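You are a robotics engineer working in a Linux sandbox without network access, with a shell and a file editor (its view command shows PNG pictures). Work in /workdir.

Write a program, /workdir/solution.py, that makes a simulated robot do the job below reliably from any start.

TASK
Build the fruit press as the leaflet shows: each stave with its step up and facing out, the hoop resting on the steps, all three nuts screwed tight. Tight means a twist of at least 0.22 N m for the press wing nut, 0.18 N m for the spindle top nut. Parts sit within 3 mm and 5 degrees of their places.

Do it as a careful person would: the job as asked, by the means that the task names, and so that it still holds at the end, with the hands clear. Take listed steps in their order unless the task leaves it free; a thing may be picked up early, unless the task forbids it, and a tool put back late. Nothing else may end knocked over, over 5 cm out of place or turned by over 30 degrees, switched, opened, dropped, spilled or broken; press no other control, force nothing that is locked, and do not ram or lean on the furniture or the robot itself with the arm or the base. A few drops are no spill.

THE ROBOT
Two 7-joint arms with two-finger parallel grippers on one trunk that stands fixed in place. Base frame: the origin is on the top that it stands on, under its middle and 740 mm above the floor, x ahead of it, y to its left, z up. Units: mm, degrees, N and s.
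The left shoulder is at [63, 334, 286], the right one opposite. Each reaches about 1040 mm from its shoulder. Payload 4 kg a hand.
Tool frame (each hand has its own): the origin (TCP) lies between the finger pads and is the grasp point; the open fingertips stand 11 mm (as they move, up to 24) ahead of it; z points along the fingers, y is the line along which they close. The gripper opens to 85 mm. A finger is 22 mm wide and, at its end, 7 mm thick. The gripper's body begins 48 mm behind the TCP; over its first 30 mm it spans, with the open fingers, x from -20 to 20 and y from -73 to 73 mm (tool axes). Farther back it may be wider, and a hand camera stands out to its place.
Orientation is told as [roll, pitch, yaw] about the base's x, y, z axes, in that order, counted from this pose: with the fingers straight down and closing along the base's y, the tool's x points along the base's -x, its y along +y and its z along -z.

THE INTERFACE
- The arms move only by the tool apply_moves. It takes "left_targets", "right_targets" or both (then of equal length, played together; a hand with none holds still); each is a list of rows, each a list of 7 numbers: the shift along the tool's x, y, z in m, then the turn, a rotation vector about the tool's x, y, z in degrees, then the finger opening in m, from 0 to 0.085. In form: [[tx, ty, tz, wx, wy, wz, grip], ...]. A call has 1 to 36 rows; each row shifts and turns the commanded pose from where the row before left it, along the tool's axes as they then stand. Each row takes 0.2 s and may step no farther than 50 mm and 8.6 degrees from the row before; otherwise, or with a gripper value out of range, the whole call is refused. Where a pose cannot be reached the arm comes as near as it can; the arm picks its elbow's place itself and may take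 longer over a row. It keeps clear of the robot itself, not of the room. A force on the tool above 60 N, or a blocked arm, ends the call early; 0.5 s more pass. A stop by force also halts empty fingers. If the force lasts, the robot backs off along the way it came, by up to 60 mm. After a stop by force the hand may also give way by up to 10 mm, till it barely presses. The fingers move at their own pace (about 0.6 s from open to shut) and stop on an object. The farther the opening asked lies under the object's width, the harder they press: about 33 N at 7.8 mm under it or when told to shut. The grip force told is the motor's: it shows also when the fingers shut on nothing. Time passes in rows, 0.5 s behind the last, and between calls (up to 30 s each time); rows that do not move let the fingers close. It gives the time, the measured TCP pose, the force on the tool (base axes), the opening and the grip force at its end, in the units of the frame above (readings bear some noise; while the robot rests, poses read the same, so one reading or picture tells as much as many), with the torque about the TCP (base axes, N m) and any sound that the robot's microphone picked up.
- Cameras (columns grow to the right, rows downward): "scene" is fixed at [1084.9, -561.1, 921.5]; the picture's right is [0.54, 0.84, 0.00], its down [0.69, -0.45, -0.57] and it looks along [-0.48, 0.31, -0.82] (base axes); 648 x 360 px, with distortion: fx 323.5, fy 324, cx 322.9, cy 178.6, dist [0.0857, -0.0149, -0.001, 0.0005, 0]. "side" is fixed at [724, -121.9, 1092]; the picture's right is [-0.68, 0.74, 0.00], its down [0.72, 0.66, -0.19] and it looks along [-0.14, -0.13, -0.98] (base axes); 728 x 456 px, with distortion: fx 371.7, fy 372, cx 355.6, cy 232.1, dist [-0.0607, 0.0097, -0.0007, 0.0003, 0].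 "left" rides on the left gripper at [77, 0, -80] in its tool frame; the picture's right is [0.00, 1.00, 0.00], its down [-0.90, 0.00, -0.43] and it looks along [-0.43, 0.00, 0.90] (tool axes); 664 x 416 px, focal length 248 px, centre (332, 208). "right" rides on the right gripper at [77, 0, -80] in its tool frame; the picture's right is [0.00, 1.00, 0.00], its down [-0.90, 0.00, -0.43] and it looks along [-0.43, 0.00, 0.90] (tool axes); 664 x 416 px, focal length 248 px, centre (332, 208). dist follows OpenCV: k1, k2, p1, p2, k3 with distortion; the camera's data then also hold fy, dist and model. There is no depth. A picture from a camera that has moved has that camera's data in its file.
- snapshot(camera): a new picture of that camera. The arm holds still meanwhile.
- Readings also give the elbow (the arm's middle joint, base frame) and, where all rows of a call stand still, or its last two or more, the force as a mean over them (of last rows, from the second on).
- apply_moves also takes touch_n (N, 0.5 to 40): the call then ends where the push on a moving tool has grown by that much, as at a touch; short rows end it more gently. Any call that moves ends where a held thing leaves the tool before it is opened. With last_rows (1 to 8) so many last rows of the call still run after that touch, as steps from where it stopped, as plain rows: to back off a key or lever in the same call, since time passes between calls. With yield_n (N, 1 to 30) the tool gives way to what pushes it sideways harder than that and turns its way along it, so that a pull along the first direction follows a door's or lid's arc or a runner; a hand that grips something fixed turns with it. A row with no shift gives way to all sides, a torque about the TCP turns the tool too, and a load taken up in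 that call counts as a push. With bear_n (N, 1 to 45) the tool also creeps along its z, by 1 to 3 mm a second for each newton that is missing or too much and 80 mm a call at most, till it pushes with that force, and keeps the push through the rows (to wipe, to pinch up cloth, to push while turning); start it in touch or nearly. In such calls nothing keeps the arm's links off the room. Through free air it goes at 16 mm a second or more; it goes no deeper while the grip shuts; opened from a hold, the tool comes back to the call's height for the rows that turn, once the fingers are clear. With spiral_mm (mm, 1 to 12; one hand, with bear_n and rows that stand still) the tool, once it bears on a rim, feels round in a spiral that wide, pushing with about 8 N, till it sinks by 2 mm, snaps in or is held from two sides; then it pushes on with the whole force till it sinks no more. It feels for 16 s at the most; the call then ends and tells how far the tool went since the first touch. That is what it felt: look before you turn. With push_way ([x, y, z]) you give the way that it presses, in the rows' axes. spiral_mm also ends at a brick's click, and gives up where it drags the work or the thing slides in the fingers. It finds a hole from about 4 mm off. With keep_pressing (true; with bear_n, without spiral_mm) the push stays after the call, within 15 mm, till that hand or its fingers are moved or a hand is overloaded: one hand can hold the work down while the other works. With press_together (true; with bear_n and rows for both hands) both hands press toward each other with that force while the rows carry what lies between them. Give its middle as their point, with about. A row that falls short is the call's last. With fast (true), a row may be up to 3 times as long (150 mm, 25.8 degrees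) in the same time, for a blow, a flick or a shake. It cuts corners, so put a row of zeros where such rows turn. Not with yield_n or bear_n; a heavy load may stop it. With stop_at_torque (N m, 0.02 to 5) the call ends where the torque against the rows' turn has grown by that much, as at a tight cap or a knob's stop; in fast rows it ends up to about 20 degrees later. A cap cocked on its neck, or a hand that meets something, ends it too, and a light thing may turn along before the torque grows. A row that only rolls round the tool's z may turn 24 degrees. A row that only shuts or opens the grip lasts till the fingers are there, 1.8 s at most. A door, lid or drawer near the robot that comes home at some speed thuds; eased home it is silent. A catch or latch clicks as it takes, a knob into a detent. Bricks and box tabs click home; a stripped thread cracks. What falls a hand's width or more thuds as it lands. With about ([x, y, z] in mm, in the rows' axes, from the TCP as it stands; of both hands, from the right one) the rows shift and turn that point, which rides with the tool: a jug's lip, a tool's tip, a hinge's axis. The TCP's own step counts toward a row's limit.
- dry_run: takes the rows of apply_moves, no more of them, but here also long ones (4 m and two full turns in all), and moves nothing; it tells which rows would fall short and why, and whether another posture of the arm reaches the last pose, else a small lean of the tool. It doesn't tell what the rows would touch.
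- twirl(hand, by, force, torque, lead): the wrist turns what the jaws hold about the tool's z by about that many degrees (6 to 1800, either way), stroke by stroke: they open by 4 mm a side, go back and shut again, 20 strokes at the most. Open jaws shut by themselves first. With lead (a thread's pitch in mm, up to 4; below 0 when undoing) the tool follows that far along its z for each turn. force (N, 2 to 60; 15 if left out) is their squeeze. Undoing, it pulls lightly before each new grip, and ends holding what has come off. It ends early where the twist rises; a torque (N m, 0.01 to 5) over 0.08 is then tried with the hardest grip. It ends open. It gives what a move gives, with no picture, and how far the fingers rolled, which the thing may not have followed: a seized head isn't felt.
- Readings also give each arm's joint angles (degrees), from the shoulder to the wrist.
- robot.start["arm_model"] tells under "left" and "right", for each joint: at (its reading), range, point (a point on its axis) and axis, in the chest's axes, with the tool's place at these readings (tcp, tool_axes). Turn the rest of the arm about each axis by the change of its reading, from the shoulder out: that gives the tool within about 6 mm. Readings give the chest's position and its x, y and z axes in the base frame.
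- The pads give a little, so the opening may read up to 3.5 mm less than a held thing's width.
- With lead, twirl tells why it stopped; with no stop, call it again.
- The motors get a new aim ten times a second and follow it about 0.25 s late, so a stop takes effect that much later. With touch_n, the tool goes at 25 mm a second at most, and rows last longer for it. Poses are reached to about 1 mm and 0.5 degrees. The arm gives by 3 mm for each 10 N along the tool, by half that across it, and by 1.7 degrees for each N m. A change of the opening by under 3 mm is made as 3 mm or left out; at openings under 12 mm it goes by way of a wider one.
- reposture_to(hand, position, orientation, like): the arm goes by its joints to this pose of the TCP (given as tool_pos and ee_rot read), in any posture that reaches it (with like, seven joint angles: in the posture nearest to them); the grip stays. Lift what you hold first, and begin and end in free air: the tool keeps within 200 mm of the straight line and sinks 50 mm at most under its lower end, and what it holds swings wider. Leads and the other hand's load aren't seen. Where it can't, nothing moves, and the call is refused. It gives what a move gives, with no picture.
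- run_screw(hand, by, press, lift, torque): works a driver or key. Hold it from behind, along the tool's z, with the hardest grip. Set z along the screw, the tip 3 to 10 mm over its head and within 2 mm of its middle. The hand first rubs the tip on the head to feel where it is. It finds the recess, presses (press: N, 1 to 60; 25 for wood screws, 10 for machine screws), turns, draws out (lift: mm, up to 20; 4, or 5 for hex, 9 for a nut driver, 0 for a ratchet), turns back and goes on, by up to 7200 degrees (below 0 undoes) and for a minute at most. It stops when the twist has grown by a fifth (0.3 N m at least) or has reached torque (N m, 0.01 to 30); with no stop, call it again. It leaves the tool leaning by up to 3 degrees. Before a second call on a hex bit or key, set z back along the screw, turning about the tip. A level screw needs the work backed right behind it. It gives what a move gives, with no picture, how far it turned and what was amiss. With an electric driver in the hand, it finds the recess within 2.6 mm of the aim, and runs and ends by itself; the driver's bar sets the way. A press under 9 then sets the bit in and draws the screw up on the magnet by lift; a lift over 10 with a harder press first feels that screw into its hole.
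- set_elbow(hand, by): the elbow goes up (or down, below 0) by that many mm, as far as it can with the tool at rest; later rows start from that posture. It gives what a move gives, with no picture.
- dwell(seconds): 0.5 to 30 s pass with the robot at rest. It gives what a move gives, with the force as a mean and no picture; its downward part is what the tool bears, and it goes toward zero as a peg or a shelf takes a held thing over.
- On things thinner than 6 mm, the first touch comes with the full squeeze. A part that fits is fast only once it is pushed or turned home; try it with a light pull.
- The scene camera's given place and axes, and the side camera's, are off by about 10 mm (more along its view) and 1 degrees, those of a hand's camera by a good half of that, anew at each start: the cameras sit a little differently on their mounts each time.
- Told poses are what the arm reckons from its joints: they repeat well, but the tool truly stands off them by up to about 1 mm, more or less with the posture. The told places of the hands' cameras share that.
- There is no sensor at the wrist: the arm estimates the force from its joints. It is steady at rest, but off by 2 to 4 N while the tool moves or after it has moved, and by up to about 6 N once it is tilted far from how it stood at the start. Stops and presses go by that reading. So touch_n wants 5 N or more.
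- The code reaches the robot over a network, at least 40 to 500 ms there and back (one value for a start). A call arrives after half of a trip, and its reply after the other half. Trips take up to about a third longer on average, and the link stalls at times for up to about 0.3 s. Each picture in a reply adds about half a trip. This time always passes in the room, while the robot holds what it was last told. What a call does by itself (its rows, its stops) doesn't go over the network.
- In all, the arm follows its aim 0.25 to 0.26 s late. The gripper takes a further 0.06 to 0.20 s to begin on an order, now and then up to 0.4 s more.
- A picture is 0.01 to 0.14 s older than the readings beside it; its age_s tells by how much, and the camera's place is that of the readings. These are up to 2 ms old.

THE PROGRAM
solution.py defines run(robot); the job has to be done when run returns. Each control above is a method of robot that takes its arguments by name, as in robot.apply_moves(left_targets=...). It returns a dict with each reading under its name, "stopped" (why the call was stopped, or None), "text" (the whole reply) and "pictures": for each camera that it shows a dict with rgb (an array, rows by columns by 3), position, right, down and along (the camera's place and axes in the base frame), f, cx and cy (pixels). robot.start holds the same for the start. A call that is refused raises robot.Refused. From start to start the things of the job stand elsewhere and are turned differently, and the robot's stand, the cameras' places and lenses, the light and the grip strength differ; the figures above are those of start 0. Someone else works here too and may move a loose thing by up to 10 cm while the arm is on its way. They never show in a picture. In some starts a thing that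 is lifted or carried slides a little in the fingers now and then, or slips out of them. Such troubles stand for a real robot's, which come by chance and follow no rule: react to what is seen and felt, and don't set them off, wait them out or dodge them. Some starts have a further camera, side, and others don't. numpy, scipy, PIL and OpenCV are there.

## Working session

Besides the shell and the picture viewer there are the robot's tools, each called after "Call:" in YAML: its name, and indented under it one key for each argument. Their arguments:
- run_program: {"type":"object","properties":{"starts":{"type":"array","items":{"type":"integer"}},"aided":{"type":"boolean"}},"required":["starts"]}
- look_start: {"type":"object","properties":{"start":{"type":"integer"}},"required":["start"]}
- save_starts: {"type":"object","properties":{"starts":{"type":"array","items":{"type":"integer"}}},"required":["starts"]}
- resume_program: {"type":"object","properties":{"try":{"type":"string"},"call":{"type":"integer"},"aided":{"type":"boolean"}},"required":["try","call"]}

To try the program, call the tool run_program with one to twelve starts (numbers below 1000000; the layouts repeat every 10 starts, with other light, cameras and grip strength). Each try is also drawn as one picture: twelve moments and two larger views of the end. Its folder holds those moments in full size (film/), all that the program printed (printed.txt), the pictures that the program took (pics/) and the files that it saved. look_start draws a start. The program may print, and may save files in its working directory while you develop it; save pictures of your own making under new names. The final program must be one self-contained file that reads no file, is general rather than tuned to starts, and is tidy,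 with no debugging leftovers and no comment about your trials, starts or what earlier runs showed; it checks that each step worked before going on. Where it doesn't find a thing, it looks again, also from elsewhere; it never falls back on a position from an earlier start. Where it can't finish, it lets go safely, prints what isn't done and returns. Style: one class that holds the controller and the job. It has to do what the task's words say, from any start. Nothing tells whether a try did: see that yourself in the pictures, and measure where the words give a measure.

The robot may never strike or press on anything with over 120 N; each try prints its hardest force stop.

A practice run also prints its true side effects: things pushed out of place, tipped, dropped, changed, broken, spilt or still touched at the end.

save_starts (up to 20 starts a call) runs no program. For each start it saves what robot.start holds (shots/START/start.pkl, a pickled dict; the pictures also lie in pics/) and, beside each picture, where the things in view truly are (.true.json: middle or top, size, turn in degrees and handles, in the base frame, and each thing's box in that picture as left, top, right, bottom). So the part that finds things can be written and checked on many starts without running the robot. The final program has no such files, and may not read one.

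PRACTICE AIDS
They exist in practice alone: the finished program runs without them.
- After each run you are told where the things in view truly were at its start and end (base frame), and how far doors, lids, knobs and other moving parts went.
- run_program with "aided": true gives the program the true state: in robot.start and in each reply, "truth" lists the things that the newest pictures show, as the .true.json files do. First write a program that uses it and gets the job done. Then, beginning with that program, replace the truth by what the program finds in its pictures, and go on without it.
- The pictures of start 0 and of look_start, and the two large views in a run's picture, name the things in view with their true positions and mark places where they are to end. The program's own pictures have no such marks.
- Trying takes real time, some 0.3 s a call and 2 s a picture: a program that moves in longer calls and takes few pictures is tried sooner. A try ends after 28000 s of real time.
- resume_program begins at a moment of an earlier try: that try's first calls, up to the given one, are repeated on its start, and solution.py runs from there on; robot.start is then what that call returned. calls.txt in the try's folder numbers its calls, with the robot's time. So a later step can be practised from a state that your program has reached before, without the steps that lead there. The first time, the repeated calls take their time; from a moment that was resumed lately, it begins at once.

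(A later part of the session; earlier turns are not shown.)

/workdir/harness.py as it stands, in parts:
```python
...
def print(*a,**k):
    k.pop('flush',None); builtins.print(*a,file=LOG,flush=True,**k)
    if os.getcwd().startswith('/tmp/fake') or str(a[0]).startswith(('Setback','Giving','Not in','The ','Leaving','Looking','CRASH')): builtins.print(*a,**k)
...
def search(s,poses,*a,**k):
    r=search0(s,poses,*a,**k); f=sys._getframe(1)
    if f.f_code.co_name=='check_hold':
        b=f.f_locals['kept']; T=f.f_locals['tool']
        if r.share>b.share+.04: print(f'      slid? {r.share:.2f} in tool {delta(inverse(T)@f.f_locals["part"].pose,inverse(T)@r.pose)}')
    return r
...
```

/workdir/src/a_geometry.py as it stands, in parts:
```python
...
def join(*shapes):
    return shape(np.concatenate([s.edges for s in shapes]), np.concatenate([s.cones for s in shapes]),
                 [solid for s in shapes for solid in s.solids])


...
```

```bash
cd /workdir && for s in 73 75 78; do echo "== $s"; grep -E "LANDED wing|run_down|wedge|EXAMINED wing|off seat wing|take_up|====.*wing|Setback" runs/024_start$s/log.txt | awk '/LANDED wing/{f=1} f' | sed -e 's/  */ /g' -e 's/ J \[.*//' -e 's/screw\.//' | cut -c1-150 | awk '/run_down/{c++; last=$0; next} {if(c){print "   ("c" run_down) last: " last; c=0}; print}' | head -60; done
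```

```text
== 73
LANDED wing nut True calls 2 [0.1, -0.5, 7.5] [-0.0, -0.2, -0.1]
   (15 run_down) last: #325 t726.8 r run_down 1 at [ 471.7 -157.5 218.5] [ 0.1 0.4 -88.7] F [-1.6 0.2 0.2] Tz 0.3 gap 56.2 0.2
#326 t728.8 r wedge_tight 7 at [ 472.2 -157.6 218.2] [ 0.3 0. -33.5] F [-0.2 -0.2 -0.1] Tz 0.15 gap 56.2 0.1
#327 t729.9 r wedge_tight.set_fingers 1 at [ 471.7 -158.1 218.7] [ 0.2 0.1 -33.6] F [-1.6 -2. -0.2] Tz 0.16 gap 16.6 42.7
#328 t732.0 r wedge_tight.set_fingers 1 at [ 472.3 -157.7 218.3] [ 0.3 0. -33.6] F [-0.7 -0.7 0.1] Tz 0.1 gap 56.2 0.0
#329 t733.2 r wedge_tight 3 at [ 472.2 -157.3 218.6] [ 0.1 0.1 -53.9] F [-0.3 -0.4 1. ] Tz 0.17 gap 56.2 0.1
#330 t734.4 r wedge_tight.set_fingers 1 at [ 472.1 -158.1 218.5] [ -0.1 0. -54. ] F [-1.2 -1.9 0.5] Tz 0.17 gap 16.6 43.6
#331 t735.6 r wedge_tight.set_fingers 1 at [ 472.3 -157.7 218.6] [ -0.1 0. -54. ] F [-0.3 -0.5 0.3] Tz 0.17 gap 56.2 0.0
#332 t736.8 r wedge_tight 3 at [ 471.7 -157.2 218.4] [ -0.2 0. -73.9] F [-0.4 -0.2 -0.5] Tz -0.03 gap 56.2 0.1
#333 t738.0 r wedge_tight.set_fingers 1 at [ 472.4 -157.8 218.3] [ -0.1 0. -73.8] F [-0.8 -0.2 -0.6] Tz -0.05 gap 16.6 36.7
#334 t739.7 r wedge_tight.set_fingers 1 at [ 472.4 -157.8 218.3] [ -0.1 0. -73.8] F [-0.4 0. -0.6] Tz -0.03 gap 56.2 0.0
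#335 t740.9 r wedge_tight 3 at [ 471.9 -157.7 218.5] [ -0.3 0.1 -94. ] F [-1.5 1.5 -0.3] Tz 0.05 gap 56.2 0.0
#336 t742.1 r wedge_tight.set_fingers 1 at [ 472.6 -158.6 218.5] [ -0.2 0. -94.1] F [0.7 0.5 0. ] Tz 0.11 gap 16.6 43.7
#337 t743.3 r wedge_tight.set_fingers 1 at [ 472.2 -158.3 218.3] [ -0.2 0. -93.6] F [-2.2 1.1 -0.8] Tz 0.17 gap 56.9 0.1
#338 t744.4 r wedge_tight 3 at [ 472.6 -157.7 218.7] [ -0.3 0. -114.2] F [-0.9 1.9 -0.1] Tz 0.05 gap 56.9 0.1
#339 t745.8 r wedge_tight.set_fingers 1 at [ 472.9 -158.1 218.6] [ -0.2 -0.1 -114.1] F [-0.1 0.1 0.3] Tz 0.05 gap 16.6 37.3
#340 t747.0 r wedge_tight.set_fingers 1 at [ 472.4 -157.7 218.5] [ -0.2 -0.1 -113.8] F [-2.4 1.2 -0.4] Tz 0.11 gap 56.2 0.1
#341 t748.2 r wedge_tight 3 at [ 472.6 -157.3 219. ] [ -0.2 0. -133.6] F [-0.6 -1.2 0.1] Tz 0.02 gap 56.2 0.1
#342 t749.4 r wedge_tight.set_fingers 1 at [ 472.8 -158.5 219.3] [ -0.1 0. -134.2] F [ 0.3 -1.8 0.8] Tz 0.1 gap 16.6 42.8
#343 t750.6 r wedge_tight.set_fingers 1 at [ 471.6 -157.4 218.9] [ -0.2 0. -133.6] F [-1.3 -1. 0.6] Tz 0.14 gap 55.4 0.0
EXAMINED wing nut True [472.5, -158.4, 188.9] rpy [-0.0, -0.0, 70.8]
 off seat wing nut [1. 2.9 0. ]
#351 t766.1 r take_up_turning.travel 5 at [ 471.9 -157.8 248.8] [ 0.1 0. -19.3] F [-0.7 1. 0. ] Tz 0.15 gap 56.5 0.1
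#352 t768.1 r take_up_turning.grasp 3 10 at [ 472.3 -157.7 217. ] [ 0.1 0.2 -19.4] F [-1. -0.2 1.1] Tz 0.11 gap 56.5 0.0
   (3 run_down) last: #356 t776.7 r run_down 1 at [ 472.2 -157.2 218.2] [ -0.1 0. -145.4] F [-1.2 -1. 0.5] Tz 0.13 gap 56.2 0.1
#357 t778.7 r wedge_tight 7 at [ 471.7 -157.3 217.8] [ 0.2 0. -90.1] F [-0.9 -0.4 -0.2] Tz 0.16 gap 56.2 0.0
#358 t780.0 r wedge_tight.set_fingers 1 at [ 472.3 -157.6 218. ] [ 0.4 0. -90.1] F [ 1.8 -0.8 0.1] Tz 0.17 gap 16.6 43.7
#359 t781.3 r wedge_tight.set_fingers 1 at [ 472. -157. 217.7] [ 0.3 0. -90.1] F [-1.5 -0.2 0.7] Tz 0.21 gap 56.2 0.1
#360 t782.4 r wedge_tight 3 at [ 472.4 -157.3 217.4] [ 0.2 0. -110.4] F [-0.8 0.7 -0.3] Tz 0.18 gap 56.2 0.1
#361 t783.8 r wedge_tight.set_fingers 1 at [ 472.6 -157.8 217.4] [ 0.2 0. -110.4] F [-0.9 -0.3 -0.2] Tz 0.16 gap 16.6 41.5
#362 t785.2 r wedge_tight.set_fingers 1 at [ 472.5 -157.6 217.3] [ 0.2 0. -110.5] F [-1.1 -0.1 -0.7] Tz 0.29 gap 56.9 0.1
#363 t786.4 r wedge_tight 3 at [ 472.1 -157.4 217.8] [ 0.2 0. -130.2] F [-1.8 -0.2 0.5] Tz 0.19 gap 56.9 0.1
#364 t787.5 r wedge_tight.set_fingers 1 at [ 472.5 -158.2 218.2] [ 0.2 0. -130.4] F [-0.7 -2.6 1.1] Tz 0.21 gap 16.6 37.7
#365 t788.7 r wedge_tight.set_fingers 1 at [ 472.1 -157.2 217.8] [ 0.2 0. -130.3] F [-3.3 0.6 0.9] Tz 0.22 gap 56.5 0.1
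#366 t789.9 r wedge_tight 3 at [ 472.1 -157.3 218. ] [ 0. -0.1 -150.5] F [-2.1 -0.4 -0.1] Tz 0.23 gap 56.5 0.1
#367 t791.1 r wedge_tight.set_fingers 1 at [ 472.5 -158.3 217.7] [ 0.1 0. -150.6] F [-1.1 -2.3 0.8] Tz 0.12 gap 16.6 39.8
#368 t792.3 r wedge_tight.set_fingers 1 at [ 471.7 -157.5 217.8] [ 0.2 0. -150.3] F [-1.3 -0.7 0.4] Tz 0.17 gap 55.4 0.0
#369 t793.5 r wedge_tight 3 at [ 471.9 -157.7 217.4] [ 0.1 -0.1 -170.5] F [-1.2 -0.6 -1.1] Tz 0.06 gap 55.4 0.1
#370 t794.8 r wedge_tight.set_fingers 1 at [ 472.1 -158.2 217.4] [ 0.2 0. -170.4] F [-0.5 -3. -0.9] Tz 0.04 gap 16.6 38.3
#371 t796.1 r wedge_tight.set_fingers 1 at [ 471.7 -157.1 217.5] [ 0.1 0. -170.3] F [-0.2 0.4 0.2] Tz 0.08 gap 56.2 0.0
#372 t797.3 r wedge_tight 3 at [ 471.8 -157.1 217.4] [ 0. 0. 169.6] F [-2.1 0.4 0.2] Tz 0.28 gap 56.2 0.0
#373 t798.7 r wedge_tight.set_fingers 1 at [ 471.9 -158.2 217.3] [ 0.1 0. 169.6] F [-1.7 -1.9 0.8] Tz 0.26 gap 16.6 42.8
#374 t800.2 r wedge_tight.set_fingers 1 at [ 471.9 -157.4 217.6] [ 0.1 0. 169.6] F [-0.7 1. 0.2] Tz 0.33 gap 56.9 0.0
EXAMINED wing nut True [472.6, -158.3, 188.1] rpy [0.0, -0.0, 14.9]
 off seat wing nut [0.9 2.1 0. ]
#382 t815.0 r take_up_turning.travel 6 at [ 473.2 -157.2 247.3] [ 0.4 0.1 -75. ] F [-1.1 0.9 0.6] Tz 0.1 gap 56.5 0.1
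#383 t817.0 r take_up_turning.grasp 3 10 at [ 471.5 -158.1 216.3] [ -0.1 -0.2 -75.1] F [-1.5 -0.6 1.3] Tz 0.14 gap 56.5 0.2
   (5 run_down) last: #389 t834.7 r run_down 1 at [ 471.6 -157.5 216. ] [ -0.1 -0.3 -131.2] F [-1.7 0.6 1. ] Tz 0.23 gap 56.2 0.0
#390 t836.7 r wedge_tight 7 at [ 472. -157.3 216.4] [ 0.3 0.1 -76.1] F [-1.7 0.2 0.1] Tz 0.22 gap 56.2 0.1
#391 t837.9 r wedge_tight.set_fingers 1 at [ 472.2 -157.3 215.9] [ 0.3 0.1 -76.2] F [ 0.3 -0.6 -0.4] Tz 0.17 gap 16.6 40.9
#392 t839.1 r wedge_tight.set_fingers 1 at [ 471.5 -157.1 216. ] [ -0.1 -0.2 -76.1] F [-2.9 -0.6 -0.3] Tz 0.13 gap 56.5 0.0
#393 t840.2 r wedge_tight 3 at [ 472.1 -157. 216.1] [ 0.1 0. -96.6] F [-2.1 -0.6 0.2] Tz 0.22 gap 56.5 0.0
#394 t841.4 r wedge_tight.set_fingers 1 at [ 472.4 -157.3 216.3] [ 0.2 0.1 -96.3] F [-1.5 -1.4 0.1] Tz 0.16 gap 16.6 38.7
#395 t842.6 r wedge_tight.set_fingers 1 at [ 472.1 -157. 216.2] [ 0.2 0.1 -96.3] F [-2.5 -0.4 0.1] Tz 0.16 gap 56.5 0.1
#396 t843.8 r wedge_tight 3 at [ 471.6 -157. 216.4] [ 0. 0.1 -116.4] F [-1.3 1.2 -0.3] Tz 0.06 gap 56.5 0.2
#397 t845.0 r wedge_tight.set_fingers 1 at [ 472.4 -157.8 216.8] [ 0.2 0.1 -116.4] F [ 0. -1.1 0. ] Tz 0.07 gap 16.6 39.3
#398 t846.2 r wedge_tight.set_fingers 1 at [ 472.2 -157.5 216.6] [ 0.1 0.1 -116.4] F [-0.7 -0.1 0.4] Tz -0.02 gap 56.5 0.1
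#399 t847.4 r wedge_tight 3 at [ 472.2 -157.5 216.4] [ 0. 0.1 -136.1] F [-2.1 -0.4 1.1] Tz 0.18 gap 56.5 0.0
#400 t848.5 r wedge_tight.set_fingers 1 at [ 472.5 -158.1 216.5] [ 0. 0.2 -136.1] F [ 0.5 -1.8 0.4] Tz 0.27 gap 16.6 39.5
#401 t849.7 r wedge_tight.set_fingers 1 at [ 472. -157.5 216.4] [ 0. 0.2 -136.1] F [-1.2 0.7 -0.5] Tz 0.21 gap 56.9 0.1
== 75
LANDED wing nut True calls 2 [-0.1, -0.3, 7.1] [-0.2, 0.1, -0.0]
   (27 run_down) last: #455 t1151.8 l run_down 1 at [ 469.6 -167.8 214.5] [ -0.1 -0.2 -147. ] F [-1.9 -0.2 0.9] Tz 0.03 gap 56.5 0.1
#456 t1153.8 l wedge_tight 7 at [ 469.3 -168.2 214.5] [ 0.3 0. -91.9] F [-0.6 0. 0.3] Tz -0.02 gap 56.5 0.0
#457 t1155.2 l wedge_tight.set_fingers 1 at [ 468.2 -168.6 215.1] [ 0.1 -0.1 -91.7] F [-3.6 -0.4 1.2] Tz 0.2 gap 16.9 25.8
#458 t1156.3 l wedge_tight.set_fingers 1 at [ 470.2 -167.8 215. ] [ 0.1 -0.1 -91.7] F [-0.9 0.3 0.2] Tz 0.07 gap 56.2 0.1
#459 t1157.5 l wedge_tight 3 at [ 470.1 -167.8 215.2] [ 0. -0.1 -111.9] F [0.3 0.3 1. ] Tz -0.05 gap 56.2 0.0
#460 t1159.1 l wedge_tight.set_fingers 1 at [ 467.1 -164.3 216.3] [ -0.3 0.7 -111.3] F [-8.6 8.5 4.8] Tz 0.27 gap 24.1 25.2
#461 t1160.7 l wedge_tight.set_fingers 1 at [ 467. -164.2 216.3] [ -0.1 0.7 -111.3] F [-0.7 0.1 1. ] Tz -0.03 gap 56.5 0.1
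 off seat wing nut [0. 0. 0.]
==== wing nut: call 462, t1161.7, real 2411 s, cpu 340 s, 294 MB
EXAMINED wing nut True [128.9, -256.3, 13.2] rpy [121.2, 0.0, -69.7]
Setback with the wing nut: the fingers did not get hold of it.
EXAMINED wing nut True [131.6, -256.0, 13.2] rpy [121.4, -0.8, -72.5]
Setback with the wing nut: the fingers did not get hold of it.
EXAMINED wing nut True [131.8, -258.9, 8.6] rpy [89.8, -18.2, -21.5]
EXAMINED wing nut True [375.7, 60.0, 8.7] rpy [90.7, -17.9, -19.4]
EXAMINED wing nut True [216.8, -176.5, 27.0] rpy [-91.1, -22.7, -92.6]
EXAMINED wing nut True [368.9, 50.4, 0.0] rpy [-0.0, 0.0, 150.9]
LANDED wing nut True calls 2 [-0.4, 0.3, 7.8] [0.0, 0.0, 0.1]
   (3 run_down) last: #562 t1431.5 r run_down 1 at [ 632.2 -168.6 222.6] [ -0.3 0. -135.3] F [-0.6 2.1 -0.8] Tz -0.01 gap 56.5 0.0
#563 t1433.5 r wedge_tight 7 at [ 632. -168.9 222.6] [ 0.2 0. -80.1] F [-1. 1.8 -1.1] Tz -0.01 gap 56.5 0.0
#564 t1434.7 r wedge_tight.set_fingers 1 at [ 631.9 -168.8 222.5] [ 0.2 0. -80.1] F [-1.1 1.9 -1.2] Tz -0.01 gap 16.6 23.6
#565 t1435.8 r wedge_tight.set_fingers 1 at [ 631.9 -168.8 222.5] [ 0.2 0. -80.1] F [-1.2 1.9 -1.2] Tz -0.01 gap 55.4 0.1
#566 t1437.1 r wedge_tight 3 at [ 632.1 -169. 223. ] [ 0. 0.1 -100.3] F [-0.4 0.8 -1.1] Tz 0.0 gap 55.4 0.0
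#567 t1438.4 r wedge_tight.set_fingers 1 at [ 632. -168.6 223.4] [ 0.1 0.1 -100.4] F [ 0.5 0.7 -1. ] Tz 0.0 gap 16.6 24.2
#568 t1439.6 r wedge_tight.set_fingers 1 at [ 632. -168.7 222.4] [ 0.1 0.1 -100.4] F [-0.7 1. -0.4] Tz -0.05 gap 55.4 0.1
#569 t1440.7 r wedge_tight 3 at [ 632.1 -168.3 222.8] [ 0. 0.1 -120.2] F [-0.4 0.5 -1.4] Tz 0.01 gap 55.4 0.0
#570 t1441.9 r wedge_tight.set_fingers 1 at [ 632.1 -168.5 222.9] [ 0. 0.1 -120.3] F [-0.2 0.8 -1.8] Tz 0.05 gap 16.6 22.8
#571 t1443.0 r wedge_tight.set_fingers 1 at [ 632.1 -168.5 222.9] [ 0.1 0.1 -120.3] F [-0.2 0.9 -1.9] Tz 0.06 gap 55.4 0.0
#572 t1444.2 r wedge_tight 3 at [ 632.2 -168.7 222.7] [ 0. 0.1 -140.5] F [-0.7 1.6 -1.8] Tz -0.08 gap 55.4 0.1
#573 t1445.3 r wedge_tight.set_fingers 1 at [ 632.1 -168.6 222.8] [ 0. 0.1 -140.5] F [-0.9 2.6 -1.6] Tz -0.1 gap 16.6 23.1
#574 t1446.5 r wedge_tight.set_fingers 1 at [ 632.1 -168.6 222.7] [ 0. 0.1 -140.4] F [-0.5 2.2 -1.8] Tz -0.16 gap 55.4 0.0
#575 t1447.8 r wedge_tight 3 at [ 631.9 -168.7 223.3] [ -0.1 0. -160.5] F [-0.5 1.9 -0.5] Tz -0.04 gap 55.4 0.1
#576 t1449.0 r wedge_tight.set_fingers 1 at [ 632. -168.8 223.2] [ -0.1 0. -160.5] F [-0.5 1.9 -0.2] Tz -0.15 gap 16.6 22.8
#577 t1450.3 r wedge_tight.set_fingers 1 at [ 632. -168.8 223.2] [ -0.1 0. -160.5] F [-0.5 2.2 -0.7] Tz -0.17 gap 55.4 0.1
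#578 t1451.5 r wedge_tight 3 at [ 632.2 -168.8 223.2] [ -0.2 0. 179.4] F [-0.9 1.3 -0.4] Tz -0.04 gap 55.4 0.1
#579 t1452.8 r wedge_tight.set_fingers 1 at [ 632.2 -168.8 223.2] [ -0.2 0.1 179.4] F [-1.3 0.9 2.2] Tz -0.11 gap 16.6 23.6
#580 t1454.0 r wedge_tight.set_fingers 1 at [ 632. -168.6 222.7] [ -0.2 0.1 179.4] F [-0.9 1.3 0.2] Tz -0.1 gap 55.4 0.1
EXAMINED wing nut True [631.7, -168.6, 192.3] rpy [0.0, -0.0, 24.5]
 off seat wing nut [0.5 6.3 0. ]
#588 t1473.7 r take_up_turning.travel 30 at [ 631.9 -169.3 251.9] [ 0.2 -0.2 -65.5] F [-0.5 2.5 -0.9] Tz -0.03 gap 56.5 0.0
#589 t1476.4 r take_up_turning.grasp 3 10 at [ 632.7 -168.2 222.7] [ -0.4 0.1 -65.7] F [-0.7 1.2 0.8] Tz -0.05 gap 56.5 0.2
   (25 run_down) last: #615 t1602.8 r run_down 1 at [ 631.6 -169. 214.7] [ -0.3 -0.2 -132.5] F [-1.1 1.5 -0.9] Tz 0.1 gap 56.9 0.1
#616 t1604.8 r wedge_tight 7 at [ 632.1 -169.1 215.2] [ 0.2 0.1 -77.4] F [-1.2 0.8 -0.6] Tz 0.13 gap 56.9 0.0
#617 t1605.9 r wedge_tight.set_fingers 1 at [ 632. -168.9 215.1] [ 0.2 0.1 -77.4] F [-1.4 0.3 1. ] Tz 0.16 gap 42.1 25.4
#618 t1606.9 r wedge_tight.set_fingers 1 at [ 632. -168.9 215.1] [ 0.2 0.1 -77.4] F [-1.3 0.8 -0.6] Tz 0.14 gap 56.5 0.0
#619 t1608.0 r wedge_tight 3 at [ 632.2 -169.5 214.5] [ 0.1 0.1 -59.4] F [-1.8 1.1 -1. ] Tz -0.09 gap 56.5 0.1
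#620 t1609.5 r wedge_tight.set_fingers 1 at [ 632.6 -169.2 215. ] [ 0.2 0.1 -59.3] F [-1.3 1. -0.2] Tz 0.05 gap 41.0 26.0
#621 t1610.4 r wedge_tight.set_fingers 1 at [ 631.7 -168.5 215.1] [ 0.1 0.1 -59.3] F [-1.3 1.1 -1.4] Tz -0.02 gap 56.5 0.1
#622 t1611.6 r wedge_tight 3 at [ 631.8 -168.9 214.9] [ 0.2 0.1 -41.3] F [ 0.4 2. -0.2] Tz 0.08 gap 56.5 0.1
#623 t1613.2 r wedge_tight.set_fingers 1 at [ 632.4 -168.8 215.6] [ 0. -0.1 -40.5] F [2.6 2.1 1. ] Tz 0.63 gap 19.4 24.4
#624 t1614.4 r wedge_tight.set_fingers 1 at [ 631.9 -168.9 214.8] [ 0. -0.1 -41.5] F [-0.2 1.5 -0.2] Tz -0.08 gap 56.5 0.0
#625 t1615.5 r wedge_tight 3 at [ 631.6 -168.6 215. ] [ 0. -0.1 -61.6] F [-1. 1. -0.8] Tz 0.0 gap 56.5 0.1
#626 t1616.5 r wedge_tight.set_fingers 1 at [ 632. -168.9 215.3] [ 0.1 -0.2 -61.1] F [-0.4 0.6 -0.9] Tz 0.27 gap 36.4 25.6
#627 t1617.7 r wedge_tight.set_fingers 1 at [ 632.1 -168.9 215.3] [ 0.1 -0.2 -61.6] F [-0.4 0.7 -1.3] Tz -0.05 gap 55.4 0.0
#628 t1618.8 r wedge_tight 3 at [ 632.3 -169.3 214.7] [ 0. 0.3 -43.4] F [-0.8 2.5 0.4] Tz 0.03 gap 55.4 0.1
#629 t1620.0 r wedge_tight.set_fingers 1 at [ 631.5 -168.7 214.7] [ 0.1 -0.1 -42.1] F [-3.4 1.3 0.8] Tz 0.86 gap 20.5 26.1
#630 t1621.1 r wedge_tight.set_fingers 1 at [ 632.5 -169.3 214.5] [ 0.1 -0.1 -43.6] F [-1.4 1.6 -0.3] Tz 0.06 gap 56.2 0.0
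#631 t1622.3 r wedge_tight 3 at [ 632.3 -169.1 214.7] [ 0. -0.1 -63.3] F [-0.6 0.9 -0.3] Tz 0.05 gap 56.2 0.1
#632 t1623.9 r wedge_tight.set_fingers 1 at [ 632.4 -169. 214.8] [ 0. -0.1 -62.7] F [0.1 0.9 0. ] Tz 0.32 gap 36.7 25.2
== 78
LANDED wing nut True calls 2 [-0.5, 0.2, 7.1] [0.1, -0.0, 0.2]
   (27 run_down) last: #440 t1163.8 r run_down 1 at [ 468.1 -170. 214.9] [ -0.1 0.2 -81.6] F [-0.9 3. 0.5] Tz -0.06 gap 56.6 0.0
#441 t1166.0 r wedge_tight 7 at [ 468.3 -169.6 215.3] [ 0.1 0. -26.2] F [-0.5 2.6 -1.5] Tz -0.06 gap 56.6 0.1
#442 t1167.4 r wedge_tight.set_fingers 1 at [ 468. -169.2 215.1] [ 0.2 0.1 -25.9] F [-2. 3.8 -0.7] Tz 0.18 gap 16.8 37.0
#443 t1168.8 r wedge_tight.set_fingers 1 at [ 468.7 -169.9 215.1] [ -0.3 0.2 -26.4] F [-0.6 2.2 -1. ] Tz -0.04 gap 56.2 0.0
#444 t1170.2 r wedge_tight 3 at [ 467.6 -169.4 215. ] [ 0.1 0. -46.4] F [ 0.6 2.7 -0.9] Tz -0.06 gap 56.2 0.1
#445 t1171.6 r wedge_tight.set_fingers 1 at [ 467.6 -168.8 215.7] [ 0.2 0. -45.4] F [-2. 3.6 -1.2] Tz 0.47 gap 17.2 36.8
#446 t1173.0 r wedge_tight.set_fingers 1 at [ 468. -169.9 215.2] [ -0.3 0. -46.5] F [-0.7 2. -1.4] Tz 0.03 gap 56.2 0.1
#447 t1174.4 r wedge_tight 3 at [ 467.6 -169.9 215. ] [ -0.4 0. -66.4] F [-1.4 1.7 -0.7] Tz 0.09 gap 56.2 0.0
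#448 t1175.8 r wedge_tight.set_fingers 1 at [ 468.2 -168.9 215.5] [ -0.1 0. -64.7] F [ 1.4 3.6 -1.7] Tz 0.98 gap 24.6 36.9
#449 t1177.2 r wedge_tight.set_fingers 1 at [ 468.1 -170. 215.3] [ -0.1 0. -66.3] F [-0.4 1.9 -0.7] Tz 0.01 gap 56.2 0.1
 off seat wing nut [0. 0. 0.]
==== wing nut: call 450, t1178.5, real 2422 s, cpu 223 s, 274 MB
EXAMINED wing nut True [398.9, -141.0, 17.1] rpy [-100.4, -40.6, -150.7]
Setback with the wing nut: found no clear way for the hand.
EXAMINED wing nut True [387.4, 47.2, 13.3] rpy [-121.7, -0.0, -122.0]
EXAMINED wing nut True [374.5, -260.7, 24.3] rpy [90.0, 0.0, -90.3]
EXAMINED wing nut True [369.3, 48.5, 0.0] rpy [0.0, -0.0, -0.7]
LANDED wing nut True calls 2 [0.2, -0.2, 6.9] [0.2, 0.0, 0.2]
   (5 run_down) last: #537 t1443.8 r run_down 1 at [ 631.6 -168.3 222.2] [ 0. -0.1 -94.2] F [-1. 2.9 -2.5] Tz -0.01 gap 56.6 0.1
#538 t1446.0 r wedge_tight 7 at [ 631.8 -168.3 221.1] [ 0.1 -0.1 -39.1] F [ 0.4 2.2 -1.6] Tz -0.02 gap 56.6 0.1
#539 t1447.6 r wedge_tight.set_fingers 1 at [ 631.4 -168.5 221.4] [ 0. -0.2 -39.1] F [-0.9 1.3 -0.6] Tz -0.02 gap 16.4 34.4
#540 t1449.5 r wedge_tight.set_fingers 1 at [ 631.4 -168.1 221.5] [ 0. -0.1 -39.1] F [ 0.3 2.2 -1.4] Tz -0.02 gap 56.2 0.0
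#541 t1450.9 r wedge_tight 3 at [ 631.6 -168.6 221.4] [ -0.1 -0.2 -59.2] F [ 0.1 2. -1.7] Tz 0.01 gap 56.6 0.0
#542 t1452.5 r wedge_tight.set_fingers 1 at [ 632. -169.1 221.6] [ 0. -0.2 -59.1] F [ 0.6 1.5 -1.1] Tz -0.03 gap 16.4 35.0
#543 t1454.4 r wedge_tight.set_fingers 1 at [ 631.3 -168.1 221.2] [ -0.1 -0.2 -59. ] F [-0.1 2.7 -1.3] Tz -0.17 gap 56.2 0.0
#544 t1456.0 r wedge_tight 3 at [ 631.6 -167.6 221.6] [ 0. -0.2 -79.2] F [-0.1 3.5 -2.9] Tz -0.08 gap 56.2 0.1
#545 t1457.8 r wedge_tight.set_fingers 1 at [ 631.9 -168.4 221.9] [ 0. -0.2 -79.2] F [ 0.3 2.6 -2.6] Tz 0.12 gap 16.4 35.2
#546 t1459.2 r wedge_tight.set_fingers 1 at [ 631.7 -168.2 221.8] [ 0. -0.2 -79.1] F [-0.6 2.7 -2.1] Tz 0.11 gap 55.8 0.0
#547 t1460.6 r wedge_tight 3 at [ 631.2 -167.9 221.9] [ 0. -0.2 -99.1] F [-0.3 2.7 -3.3] Tz -0.13 gap 55.8 0.1
#548 t1462.0 r wedge_tight.set_fingers 1 at [ 632.3 -168.2 221.4] [ 0. -0.2 -99.3] F [ 3.4 1.9 -2.3] Tz -0.11 gap 16.4 36.7
#549 t1463.9 r wedge_tight.set_fingers 1 at [ 632. -168. 221.3] [ 0. -0.2 -99.3] F [ 0.8 2.2 -2.8] Tz -0.1 gap 56.6 0.1
#550 t1465.3 r wedge_tight 3 at [ 631.8 -167.9 221.4] [ -0.1 -0.2 -119. ] F [-0.6 3. -1.6] Tz -0.02 gap 56.6 0.0
#551 t1466.9 r wedge_tight.set_fingers 1 at [ 632.4 -168.6 221.6] [ 0. -0.2 -119.1] F [-0.3 0.2 -2.6] Tz 0.06 gap 16.4 37.1
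#552 t1468.3 r wedge_tight.set_fingers 1 at [ 631.9 -168.1 221.5] [ 0. -0.2 -119.1] F [-1.2 2.6 -1.7] Tz -0.08 gap 55.8 0.1
#553 t1469.7 r wedge_tight 3 at [ 631.3 -168.1 221.1] [ 0. -0.2 -139.1] F [ 0.6 2.6 -1.9] Tz -0.01 gap 55.8 0.0
#554 t1471.1 r wedge_tight.set_fingers 1 at [ 631.7 -169.3 221.4] [ 0.1 -0.2 -139.1] F [ 1.1 0.3 -1.1] Tz -0.11 gap 16.4 36.8
#555 t1472.5 r wedge_tight.set_fingers 1 at [ 631. -168.1 221.3] [ 0.1 -0.3 -139.1] F [ 1.4 1.5 -2.2] Tz -0.01 gap 55.8 0.1
EXAMINED wing nut True [632.4, -169.0, 192.0] rpy [-0.0, -0.0, 65.0]
 off seat wing nut [1. 6. 0.]
#563 t1491.7 r take_up_turning.travel 30 at [ 631.5 -168.1 250.2] [ 0.1 -0.1 -25. ] F [ 0.9 2.8 -0.3] Tz 0.03 gap 56.6 0.2
#564 t1494.1 r take_up_turning.grasp 3 10 at [ 632. -168.5 221.5] [ 0.1 0. -24.9] F [ 0.1 2.1 -0.3] Tz 0.04 gap 56.6 0.1
   (23 run_down) last: #588 t1613.0 r run_down 1 at [ 632.2 -168.6 215.1] [ 0. 0.2 -80.3] F [-0.1 2.7 -1.4] Tz 0.0 gap 56.6 0.1
#589 t1615.2 r wedge_tight 7 at [ 631.6 -168.7 214.5] [ 0.2 0.2 -25.2] F [-0.7 3.5 -2.8] Tz -0.09 gap 56.6 0.1
#590 t1616.8 r wedge_tight.set_fingers 1 at [ 631.8 -169.2 214.5] [ 0.1 0.1 -25.1] F [-0.4 1.6 -2.2] Tz 0.12 gap 16.8 33.8
#591 t1618.2 r wedge_tight.set_fingers 1 at [ 631.6 -168.4 214.4] [ 0.1 0.1 -25. ] F [-0.2 2.9 -1.3] Tz -0.09 gap 56.2 0.1
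#592 t1619.6 r wedge_tight 3 at [ 631.6 -168.4 215.4] [ 0.1 0.1 -45.3] F [ 1. 2.3 -1.2] Tz -0.03 gap 56.2 0.0
#593 t1621.0 r wedge_tight.set_fingers 1 at [ 631.7 -169.1 215.7] [ 0.1 0.1 -44.5] F [ 1.1 0.1 -0.9] Tz 0.24 gap 17.2 32.8
#594 t1623.3 r wedge_tight.set_fingers 1 at [ 631.8 -169.1 215.6] [ 0.1 0.1 -44.1] F [ 1.1 0.8 -1. ] Tz -0.06 gap 55.8 0.0
#595 t1624.7 r wedge_tight 3 at [ 632.1 -168.9 215.1] [ -0.1 0.1 -65.5] F [ 0.7 1.2 -1.9] Tz -0.05 gap 55.8 0.1
#596 t1626.1 r wedge_tight.set_fingers 1 at [ 632. -169.4 214.9] [ 0. 0. -63.4] F [ 2.3 -0.4 -1.8] Tz 0.88 gap 23.0 36.8
#597 t1627.5 r wedge_tight.set_fingers 1 at [ 631.4 -168.5 215. ] [ 0. 0. -65.4] F [ 0.7 1.9 -1.5] Tz -0.12 gap 56.2 0.0
 off seat wing nut [0. 0. 0.]
Setback with the bar: found no clear way for the hand.
```

```bash
cd /workdir && cat > t67.py <<'EOF'
import re,glob,numpy as np
for f in sorted(glob.glob('runs/02[234]_start*/log.txt')):
    L=[l for l in open(f) if 'wedge_tight' in l]
    out=[]
    for a,b,c in zip(L,L[1:],L[2:]):
        g=lambda l:(np.array(re.search(r'at \[(.*?)\]',l).group(1).split(),float),float(re.search(r'Tz (\S+)',l).group(1)),*map(float,re.search(r'gap (\S+) (\S+)',l).groups()))
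        A,B,C=g(a),g(b),g(c)
        if 'set_fingers' in b and 21<B[2]<34 and B[3]>20: out.append(f'gap {B[2]} F{B[3]:.0f} T{B[1]-(A[1]+C[1])/2:.2f} d{np.linalg.norm(A[0]-B[0]):.1f}')
    print(f[5:16],len(L)//3,' | '.join(out))
EOF
python t67.py
```

```text
022_start50 7 gap 22.7 F38 T1.11 d0.2 | gap 22.7 F38 T1.05 d0.3
022_start51 12 gap 26.5 F35 T0.33 d4.0 | gap 25.6 F36 T0.36 d5.9
022_start52 8 gap 28.1 F23 T0.69 d5.1 | gap 28.5 F23 T0.62 d5.4
022_start53 11 gap 21.7 F33 T0.85 d1.0 | gap 26.8 F33 T0.30 d6.4
022_start54 13 gap 22.1 F26 T0.68 d1.6 | gap 22.1 F26 T0.80 d0.4
022_start55 19 gap 27.5 F25 T0.62 d5.5 | gap 26.7 F28 T0.88 d4.8
022_start56 4 gap 22.8 F23 T0.66 d0.9 | gap 26.9 F22 T0.62 d3.9
022_start57 18 gap 27.2 F37 T0.42 d5.7 | gap 24.1 F37 T0.33 d4.2
022_start58 3 gap 24.7 F41 T0.53 d3.6
022_start59 8 gap 25.5 F30 T0.36 d5.7 | gap 25.1 F28 T0.88 d1.4
023_start60 6 gap 25.5 F31 T0.44 d6.3 | gap 26.4 F31 T0.26 d7.0
023_start61 22 gap 24.4 F22 T0.69 d1.0 | gap 23.6 F23 T0.72 d0.9
023_start62 12 gap 26.0 F28 T0.42 d7.5 | gap 26.8 F28 T0.14 d5.3
023_start63 19 gap 26.4 F24 T0.42 d5.7 | gap 27.6 F24 T0.69 d5.9
023_start64 6 gap 26.4 F38 T0.35 d5.6 | gap 26.1 F39 T0.45 d6.2
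023_start65 18 gap 24.0 F30 T0.35 d2.3 | gap 22.5 F30 T0.80 d0.4
023_start66 0 
023_start67 32 gap 25.9 F35 T0.47 d6.2 | gap 26.7 F24 T0.18 d7.2
023_start68 6 gap 22.4 F23 T0.57 d1.4 | gap 28.4 F23 T0.62 d5.2
023_start69 8 gap 26.4 F31 T0.39 d7.1 | gap 22.1 F31 T0.96 d1.3
024_start70 8 gap 21.3 F26 T0.68 d1.0 | gap 27.0 F25 T0.26 d8.2
024_start71 6 gap 26.4 F34 T0.30 d7.5 | gap 26.4 F35 T0.16 d6.8
024_start72 5 gap 24.4 F27 T0.21 d4.2 | gap 22.5 F28 T0.68 d0.9
024_start73 36 gap 25.9 F44 T0.30 d2.2 | gap 25.9 F44 T0.30 d5.2
024_start74 12 gap 25.6 F40 T0.29 d6.7 | gap 26.0 F40 T0.30 d5.7
024_start75 20 gap 24.1 F25 T0.31 d4.7 | gap 21.6 F25 T0.83 d0.6
024_start76 0 
024_start77 6 gap 26.4 F25 T0.52 d6.2 | gap 24.9 F26 T0.21 d5.0
024_start78 12 gap 24.6 F37 T0.93 d1.3 | gap 23.0 F37 T0.96 d0.5
024_start79 0 
```

```bash
cd /workdir && cat > t67.py <<'EOF'
import re,glob,numpy as np
def g(l):
    v=[np.array(x.split(),float) for x in re.findall(r'\[(.*?)\]',l)]
    return dict(p=v[0],yaw=v[1][2],F=v[2],T=float(re.search(r'Tz (\S+)',l).group(1)),gap=float(re.search(r'gap (\S+)',l).group(1)),f=float(re.search(r'gap \S+ (\S+)',l).group(1)))
for f in sorted(glob.glob('runs/02[34]_start*/log.txt')):
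    L=[l for l in open(f) if 'wedge_tight' in l]
    for i,(a,b,c) in enumerate(zip(L,L[1:],L[2:])):
        A,B,C=g(a),g(b),g(c)
        if 'set_fingers' in b and 21<B['gap']<34 and B['f']>20:
            d=B['p']-A['p']; F=B['F']-(A['F']+C['F'])/2; y=np.radians(A['yaw']); R=np.array([[np.cos(y),np.sin(y),0],[-np.sin(y),np.cos(y),0],[0,0,1]])
            T=B['T']-(A['T']+C['T'])/2; prev=g(L[i-2]) if i>1 else B
            print(f[5:16],f"gap {B['gap']} f{B['f']:.0f} d",(R@d).round(1),'F',(R@F).round(1),f"T {T:.2f} Tnut {T+np.cross(d,F)[2]/1000:.2f} dyaw {B['yaw']-A['yaw']:.1f} before: gap {prev['gap']} T {prev['T']}")
EOF
python t67.py
```

```text
023_start60 gap 25.5 f31 d [-4.  -4.8 -0.2] F [-7.9 -9.3  2.8] T 0.44 Tnut 0.44 dyaw 1.4 before: gap 18.0 T 0.82
023_start60 gap 26.4 f31 d [-5.3 -4.5 -0.1] F [-5.  -9.9  2.2] T 0.26 Tnut 0.29 dyaw 1.1 before: gap 19.1 T 0.71
023_start61 gap 24.4 f22 d [-0.1  0.9  0.4] F [-1.   2.2  1.6] T 0.69 Tnut 0.69 dyaw 1.1 before: gap 16.8 T 0.17
023_start61 gap 23.6 f23 d [-0.8 -0.3  0.2] F [-2.3 -2.9  2. ] T 0.72 Tnut 0.72 dyaw 1.3 before: gap 16.8 T -0.03
023_start62 gap 26.0 f28 d [-6.4 -3.8 -0.3] F [-8.  -7.3  3.6] T 0.42 Tnut 0.44 dyaw 1.1 before: gap 18.4 T 0.6
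023_start62 gap 26.8 f28 d [-4.8 -2.3 -0.6] F [-4.2 -5.   1.8] T 0.14 Tnut 0.16 dyaw 0.7 before: gap 20.0 T 0.87
023_start63 gap 26.4 f24 d [-4.1 -3.8  1.2] F [-6.4 -7.4  0.2] T 0.42 Tnut 0.43 dyaw 0.7 before: gap 20.8 T 0.5
023_start63 gap 27.6 f24 d [-4.5 -3.6 -1.1] F [-5.  -9.7  2. ] T 0.69 Tnut 0.72 dyaw 1.4 before: gap 18.9 T 0.61
023_start64 gap 26.4 f38 d [-3.5 -4.4 -0.1] F [-4.  -9.9  0.5] T 0.35 Tnut 0.37 dyaw 1.1 before: gap 18.9 T 0.65
023_start64 gap 26.1 f39 d [-5.2 -3.3 -0.3] F [-4.3 -9.3  2.6] T 0.45 Tnut 0.48 dyaw 1.0 before: gap 18.0 T 0.9
023_start65 gap 24.0 f30 d [-1.7 -1.5  0.2] F [-1.6 -2.3  0.4] T 0.35 Tnut 0.35 dyaw 0.8 before: gap 16.8 T 0.17
023_start65 gap 22.5 f30 d [-0.  -0.4  0.1] F [ 0.  -1.1  0.6] T 0.80 Tnut 0.80 dyaw 1.6 before: gap 16.8 T 0.21
023_start67 gap 25.9 f35 d [-4.8 -3.9  0.3] F [ -4.4 -11.    1.6] T 0.47 Tnut 0.50 dyaw 1.2 before: gap 17.6 T 0.69
023_start67 gap 26.7 f24 d [ 6.   4.  -0.6] F [6.4 8.8 3.9] T 0.18 Tnut 0.21 dyaw 1.1 before: gap 20.8 T 0.63
023_start68 gap 22.4 f23 d [-1.2  0.1  0.7] F [-1.8 -0.2  1.3] T 0.57 Tnut 0.57 dyaw 1.3 before: gap 16.8 T 0.22
023_start68 gap 28.4 f23 d [-4.  -3.3  0.1] F [-4.  -9.2  1.2] T 0.62 Tnut 0.65 dyaw 1.5 before: gap 20.1 T 0.52
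023_start69 gap 26.4 f31 d [-5.3 -4.6 -1.1] F [-9.2 -7.9  2.2] T 0.39 Tnut 0.39 dyaw 1.0 before: gap 19.2 T 0.88
023_start69 gap 22.1 f31 d [-1.1 -0.6  0.3] F [-1.5 -2.9  1.5] T 0.96 Tnut 0.96 dyaw 1.9 before: gap 16.8 T 0.35
024_start70 gap 21.3 f26 d [-0.5 -0.9  0. ] F [ 0.3 -3.6  0.4] T 0.68 Tnut 0.68 dyaw 1.1 before: gap 37.2 T 0.24
024_start70 gap 27.0 f25 d [7.1 3.9 1.3] F [ 7.   7.5 -0.5] T 0.26 Tnut 0.28 dyaw 0.3 before: gap 20.5 T 0.81
024_start71 gap 26.4 f34 d [-6.  -4.4 -0.6] F [ -8.3 -10.7   1.8] T 0.30 Tnut 0.33 dyaw 1.0 before: gap 19.1 T 0.87
024_start71 gap 26.4 f35 d [-6.  -3.2  0.5] F [-5.1 -7.4  0.3] T 0.16 Tnut 0.19 dyaw 0.9 before: gap 18.5 T 0.81
024_start72 gap 24.4 f27 d [3.6 2.1 0.6] F [ 5.3  4.8 -2. ] T 0.21 Tnut 0.22 dyaw 0.3 before: gap 41.2 T 0.03
024_start72 gap 22.5 f28 d [-0.  -0.2  0.9] F [ 0.2 -1.3  1.4] T 0.68 Tnut 0.68 dyaw 1.3 before: gap 17.6 T 0.37
024_start73 gap 25.9 f44 d [1.7 1.5 0.3] F [2.8 3.9 1. ] T 0.30 Tnut 0.30 dyaw 0.6 before: gap 18.7 T 0.95
024_start73 gap 25.9 f44 d [4.4 2.7 0. ] F [5.3 8.1 2. ] T 0.30 Tnut 0.32 dyaw 0.8 before: gap 18.4 T 0.94
024_start74 gap 25.6 f40 d [-5.4 -4.   0.3] F [-6.7 -6.8  0.8] T 0.29 Tnut 0.30 dyaw 1.1 before: gap 17.2 T 0.42
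024_start74 gap 26.0 f40 d [-4.4 -3.7 -0.2] F [-4.4 -8.7  1.4] T 0.30 Tnut 0.33 dyaw 0.9 before: gap 18.3 T 0.99
024_start75 gap 24.1 f25 d [-2.1 -4.1  1.1] F [ -4.6 -10.9   3.8] T 0.31 Tnut 0.31 dyaw 0.6 before: gap 16.9 T 0.2
024_start75 gap 21.6 f25 d [0.3 0.5 0.2] F [1.1 1.4 0.6] T 0.83 Tnut 0.83 dyaw 1.3 before: gap 37.4 T 0.05
024_start77 gap 26.4 f25 d [-3.9 -4.8 -0.2] F [ -5.4 -13.6   2. ] T 0.52 Tnut 0.55 dyaw 1.2 before: gap 20.1 T 0.59
024_start77 gap 24.9 f26 d [-3.3 -3.6  1.4] F [ -6.  -11.8   2.8] T 0.21 Tnut 0.23 dyaw 0.5 before: gap 41.7 T -0.25
024_start78 gap 24.6 f37 d [-0.7  1.   0.5] F [-0.7  2.8 -1. ] T 0.93 Tnut 0.93 dyaw 1.7 before: gap 17.2 T 0.47
024_start78 gap 23.0 f37 d [ 0.4 -0.3 -0.2] F [ 2.4  0.6 -0.1] T 0.96 Tnut 0.97 dyaw 2.1 before: gap 17.2 T 0.24
```

```bash
cd /workdir && cat > t68.py <<'EOF'
import re,glob,numpy as np
exec(open('t67.py').read().split('for f in')[0])
rows=[]
for f in sorted(glob.glob('runs/02[1234]_start*/log.txt')):
    L=[l for l in open(f) if 'wedge_tight' in l]
    for i,(a,b,c) in enumerate(zip(L,L[1:],L[2:])):
        A,B,C=g(a),g(b),g(c)
        if 'set_fingers' in b and B['f']>15 and 'set_fingers' in c:
            rows.append((B['gap'],B['T']-A['T'],B['T']-C['T'],B['T']-(A['T']+C['T'])/2,np.linalg.norm(B['p']-A['p']),B['f']))
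R=np.array(rows)
for lo,hi in ((0,16.7),(16.7,17),(17,17.5),(17.5,18.5),(18.5,20),(20,22),(22,24),(24,26),(26,30),(30,38),(38,50)):
    r=R[(R[:,0]>=lo)&(R[:,0]<hi)]
    if len(r): print(lo,hi,len(r),'vs before',np.percentile(r[:,1],(0,10,50,90,100)).round(2),'vs after',np.percentile(r[:,2],(0,10,50,90,100)).round(2),'mean',np.percentile(r[:,3],(0,10,50,90,100)).round(2),'d',np.percentile(r[:,4],(50,90)).round(1))
EOF
python t68.py
```

```text
0 16.7 172 vs before [-0.14 -0.07  0.    0.08  0.2 ] vs after [-0.23 -0.07  0.    0.09  0.27] mean [-0.18 -0.05  0.    0.06  0.16] d [0.7 1.5]
16.7 17 79 vs before [-0.08 -0.01  0.13  0.29  0.39] vs after [-0.16  0.01  0.13  0.27  0.52] mean [-0.04  0.    0.14  0.26  0.46] d [0.7 1.6]
17 17.5 12 vs before [0.26 0.28 0.44 0.56 0.61] vs after [0.27 0.3  0.43 0.5  0.52] mean [0.26 0.29 0.43 0.52 0.54] d [0.7 1.1]
17.5 18.5 16 vs before [0.   0.15 0.64 0.89 0.93] vs after [-0.01  0.22  0.63  0.84  0.89] mean [-0.01  0.18  0.63  0.86  0.9 ] d [1.  2.2]
18.5 20 15 vs before [0.38 0.48 0.64 0.81 0.95] vs after [0.24 0.45 0.65 0.87 1.03] mean [0.31 0.53 0.63 0.83 0.99] d [1.5 2.2]
20 22 18 vs before [0.56 0.6  0.76 0.99 1.26] vs after [0.58 0.65 0.76 1.03 1.22] mean [0.57 0.63 0.77 1.   1.24] d [1.3 1.9]
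22 24 13 vs before [0.55 0.63 0.77 1.04 1.09] vs after [0.58 0.63 0.83 1.06 1.13] mean [0.57 0.66 0.8  1.04 1.11] d [0.9 1.3]
24 26 20 vs before [0.11 0.21 0.41 0.85 1.12] vs after [0.14 0.22 0.34 0.91 1.1 ] mean [0.18 0.21 0.36 0.88 1.11] d [4.5 6.3]
26 30 28 vs before [0.14 0.2  0.4  0.61 0.92] vs after [0.05 0.18 0.38 0.68 0.83] mean [0.14 0.18 0.4  0.64 0.88] d [6.  7.6]
30 38 7 vs before [0.06 0.16 0.27 0.29 0.31] vs after [0.14 0.15 0.24 0.34 0.36] mean [0.1  0.18 0.24 0.3  0.32] d [0.6 1. ]
38 50 40 vs before [-0.22 -0.1   0.02  0.13  0.24] vs after [-0.3  -0.09  0.02  0.11  0.16] mean [-0.26 -0.1   0.02  0.11  0.2 ] d [0.6 1.1]
```

```bash
cd /workdir && grep -h PRESSED runs/02[234]_start*/log.txt | python -c "
import sys,re,numpy as np,collections
D=collections.defaultdict(list)
for l in sys.stdin:
    m=re.search(r'PRESSED ([a-z ]+) to (\S+).*rpy \[(.*?)\]',l); D[m.group(1)].append((np.linalg.norm(eval(m.group(3))),float(m.group(2))))
for k,v in D.items():
    v=np.array(v); print(k,len(v),np.percentile(v[:,0],(50,90,99,100)).round(1),[tuple(x.round(1).tolist()) for x in v if x[0]>10][:14])
"; grep -n "def apart" -A5 src/a_geometry.py; grep -n "def blend" -A22 src/a_geometry.py; grep -n "^def rod" -A22 src/a_geometry.py
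```

```text
ring 118 [ 2.7  8.3 43.3 52.1] [(10.0, 0.4), (12.1, 1.0), (12.6, 10.1), (15.8, 0.2), (20.4, 128.1), (30.0, 127.6), (46.1, 114.8), (52.1, 120.5)]
stave 398 [0.5 1.6 3.3 4.3] []
hoop 28 [0.9 2.6 3.1 3.2] []
plunger 41 [ 0.4  9.9 16.6 16.8] [(10.6, 12.4), (13.8, 11.7), (16.3, 9.4), (16.8, -1.8)]
beam 28 [0.5 0.8 1.1 1.1] []
bar 96 [ 2.  37.6 44.6 46.8] [(10.1, 8.5), (10.3, 12.9), (10.6, 8.8), (11.2, 15.6), (10.8, 16.6), (21.1, 27.4), (30.7, 18.2), (36.8, 22.2), (36.3, 21.4), (46.8, 5.9), (40.0, 6.8), (39.9, 5.9), (37.2, 5.5), (37.2, 6.0)]
115:def apart(A, B):
116-    """Distance and angle between two poses."""
117-    return distance(A[:3, 3], B[:3, 3]), float(np.linalg.norm(rotation_vector(inverse(A) @ B)))
118-
119-
120-def both_ways(*values):
95:def blend(A, B, stride=40.0, angle=8.0, long_way=False):
96-    """Poses after A up to B: z leans over the short way, while the pose rolls about it."""
97-    lean = swing(A[:3, 2], B[:3, 2])
98-    roll = bearing((turn(lean) @ A)[:3, :3].T @ B[:3, 0])
99-    if long_way:
100-        roll -= np.copysign(360, roll)
101-    count = int(max(distance(A[:3, 3], B[:3, 3]) / stride, np.hypot(np.linalg.norm(lean), roll) / angle)) + 1
102-    shares = np.arange(1, count + 1)[:, None] / count
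103-    leans, rolls = (Rotation.from_rotvec(shares * v, degrees=True).as_matrix() for v in (lean, roll * Z))
104-    poses = np.tile(np.eye(4), (count, 1, 1))
105-    poses[:, :3, :3] = leans @ A[:3, :3] @ rolls
106-    poses[:, :3, 3] = A[:3, 3] + shares * (B[:3, 3] - A[:3, 3])
107-    return poses
108-
109-
110-def through(start, poses, **steps):
111-    """The way from start through these poses, in small steps."""
112-    return np.concatenate([blend(A, B, **steps) for A, B in zip([start, *poses], poses)])
113-
114-
115-def apart(A, B):
116-    """Distance and angle between two poses."""
117-    return distance(A[:3, 3], B[:3, 3]), float(np.linalg.norm(rotation_vector(inverse(A) @ B)))
237:def rod(r0, r1, z0, z1, ends=(1, -1), step=3.0):
238-    """A cylinder or cone on the z axis, with rims at the named ends (1 top, -1 foot)."""
239-    solid = [(*p, z) for r, z in ((r0, z0), (r1, z1)) for p in circle(r, 12 if r0 < 20 else 24)]
240-    body = shape(cones=[0, 0, z0, 0, 0, z1, r0, r1], solids=[solid])
241-    rims = [rim(circle(r, max(16, int(6.3 * r / step))), z, face, step=99)
242-            for r, z, face in ((r1, z1, 1), (r0, z0, -1)) if face in ends]
243-    return join(body, *rims)
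244-
245-
246-def tube(inner, outer, z0, z1, step=3.0):
247-    count = int(6.3 * outer / step)
248-    sector = [(*(r * heading(a)[:2]), z) for r in (inner + 0.4, outer) for a in (-7.5, 7.5) for z in (z0, z1)]
249-    body = shape(cones=[0, 0, z0, 0, 0, z1, outer, outer],
250-                 solids=[place(turn(Z, a), sector) for a in range(0, 360, 15)])
251-    return join(body, *[rim(circle(r, count), z, face, hole=r == inner, step=99)
252-                        for r in (inner, outer) for z, face in ((z1, 1), (z0, -1))])
253-
254-
255-def hulls(s):
256-    """Face planes, bounding boxes and bounding spheres of a shape's solids."""
257-    if s.hulls is None:
258-        faces = [np.unique(ConvexHull(solid).equations.round(4), axis=0) for solid in s.solids]
259-        most = max(len(f) for f in faces)
```

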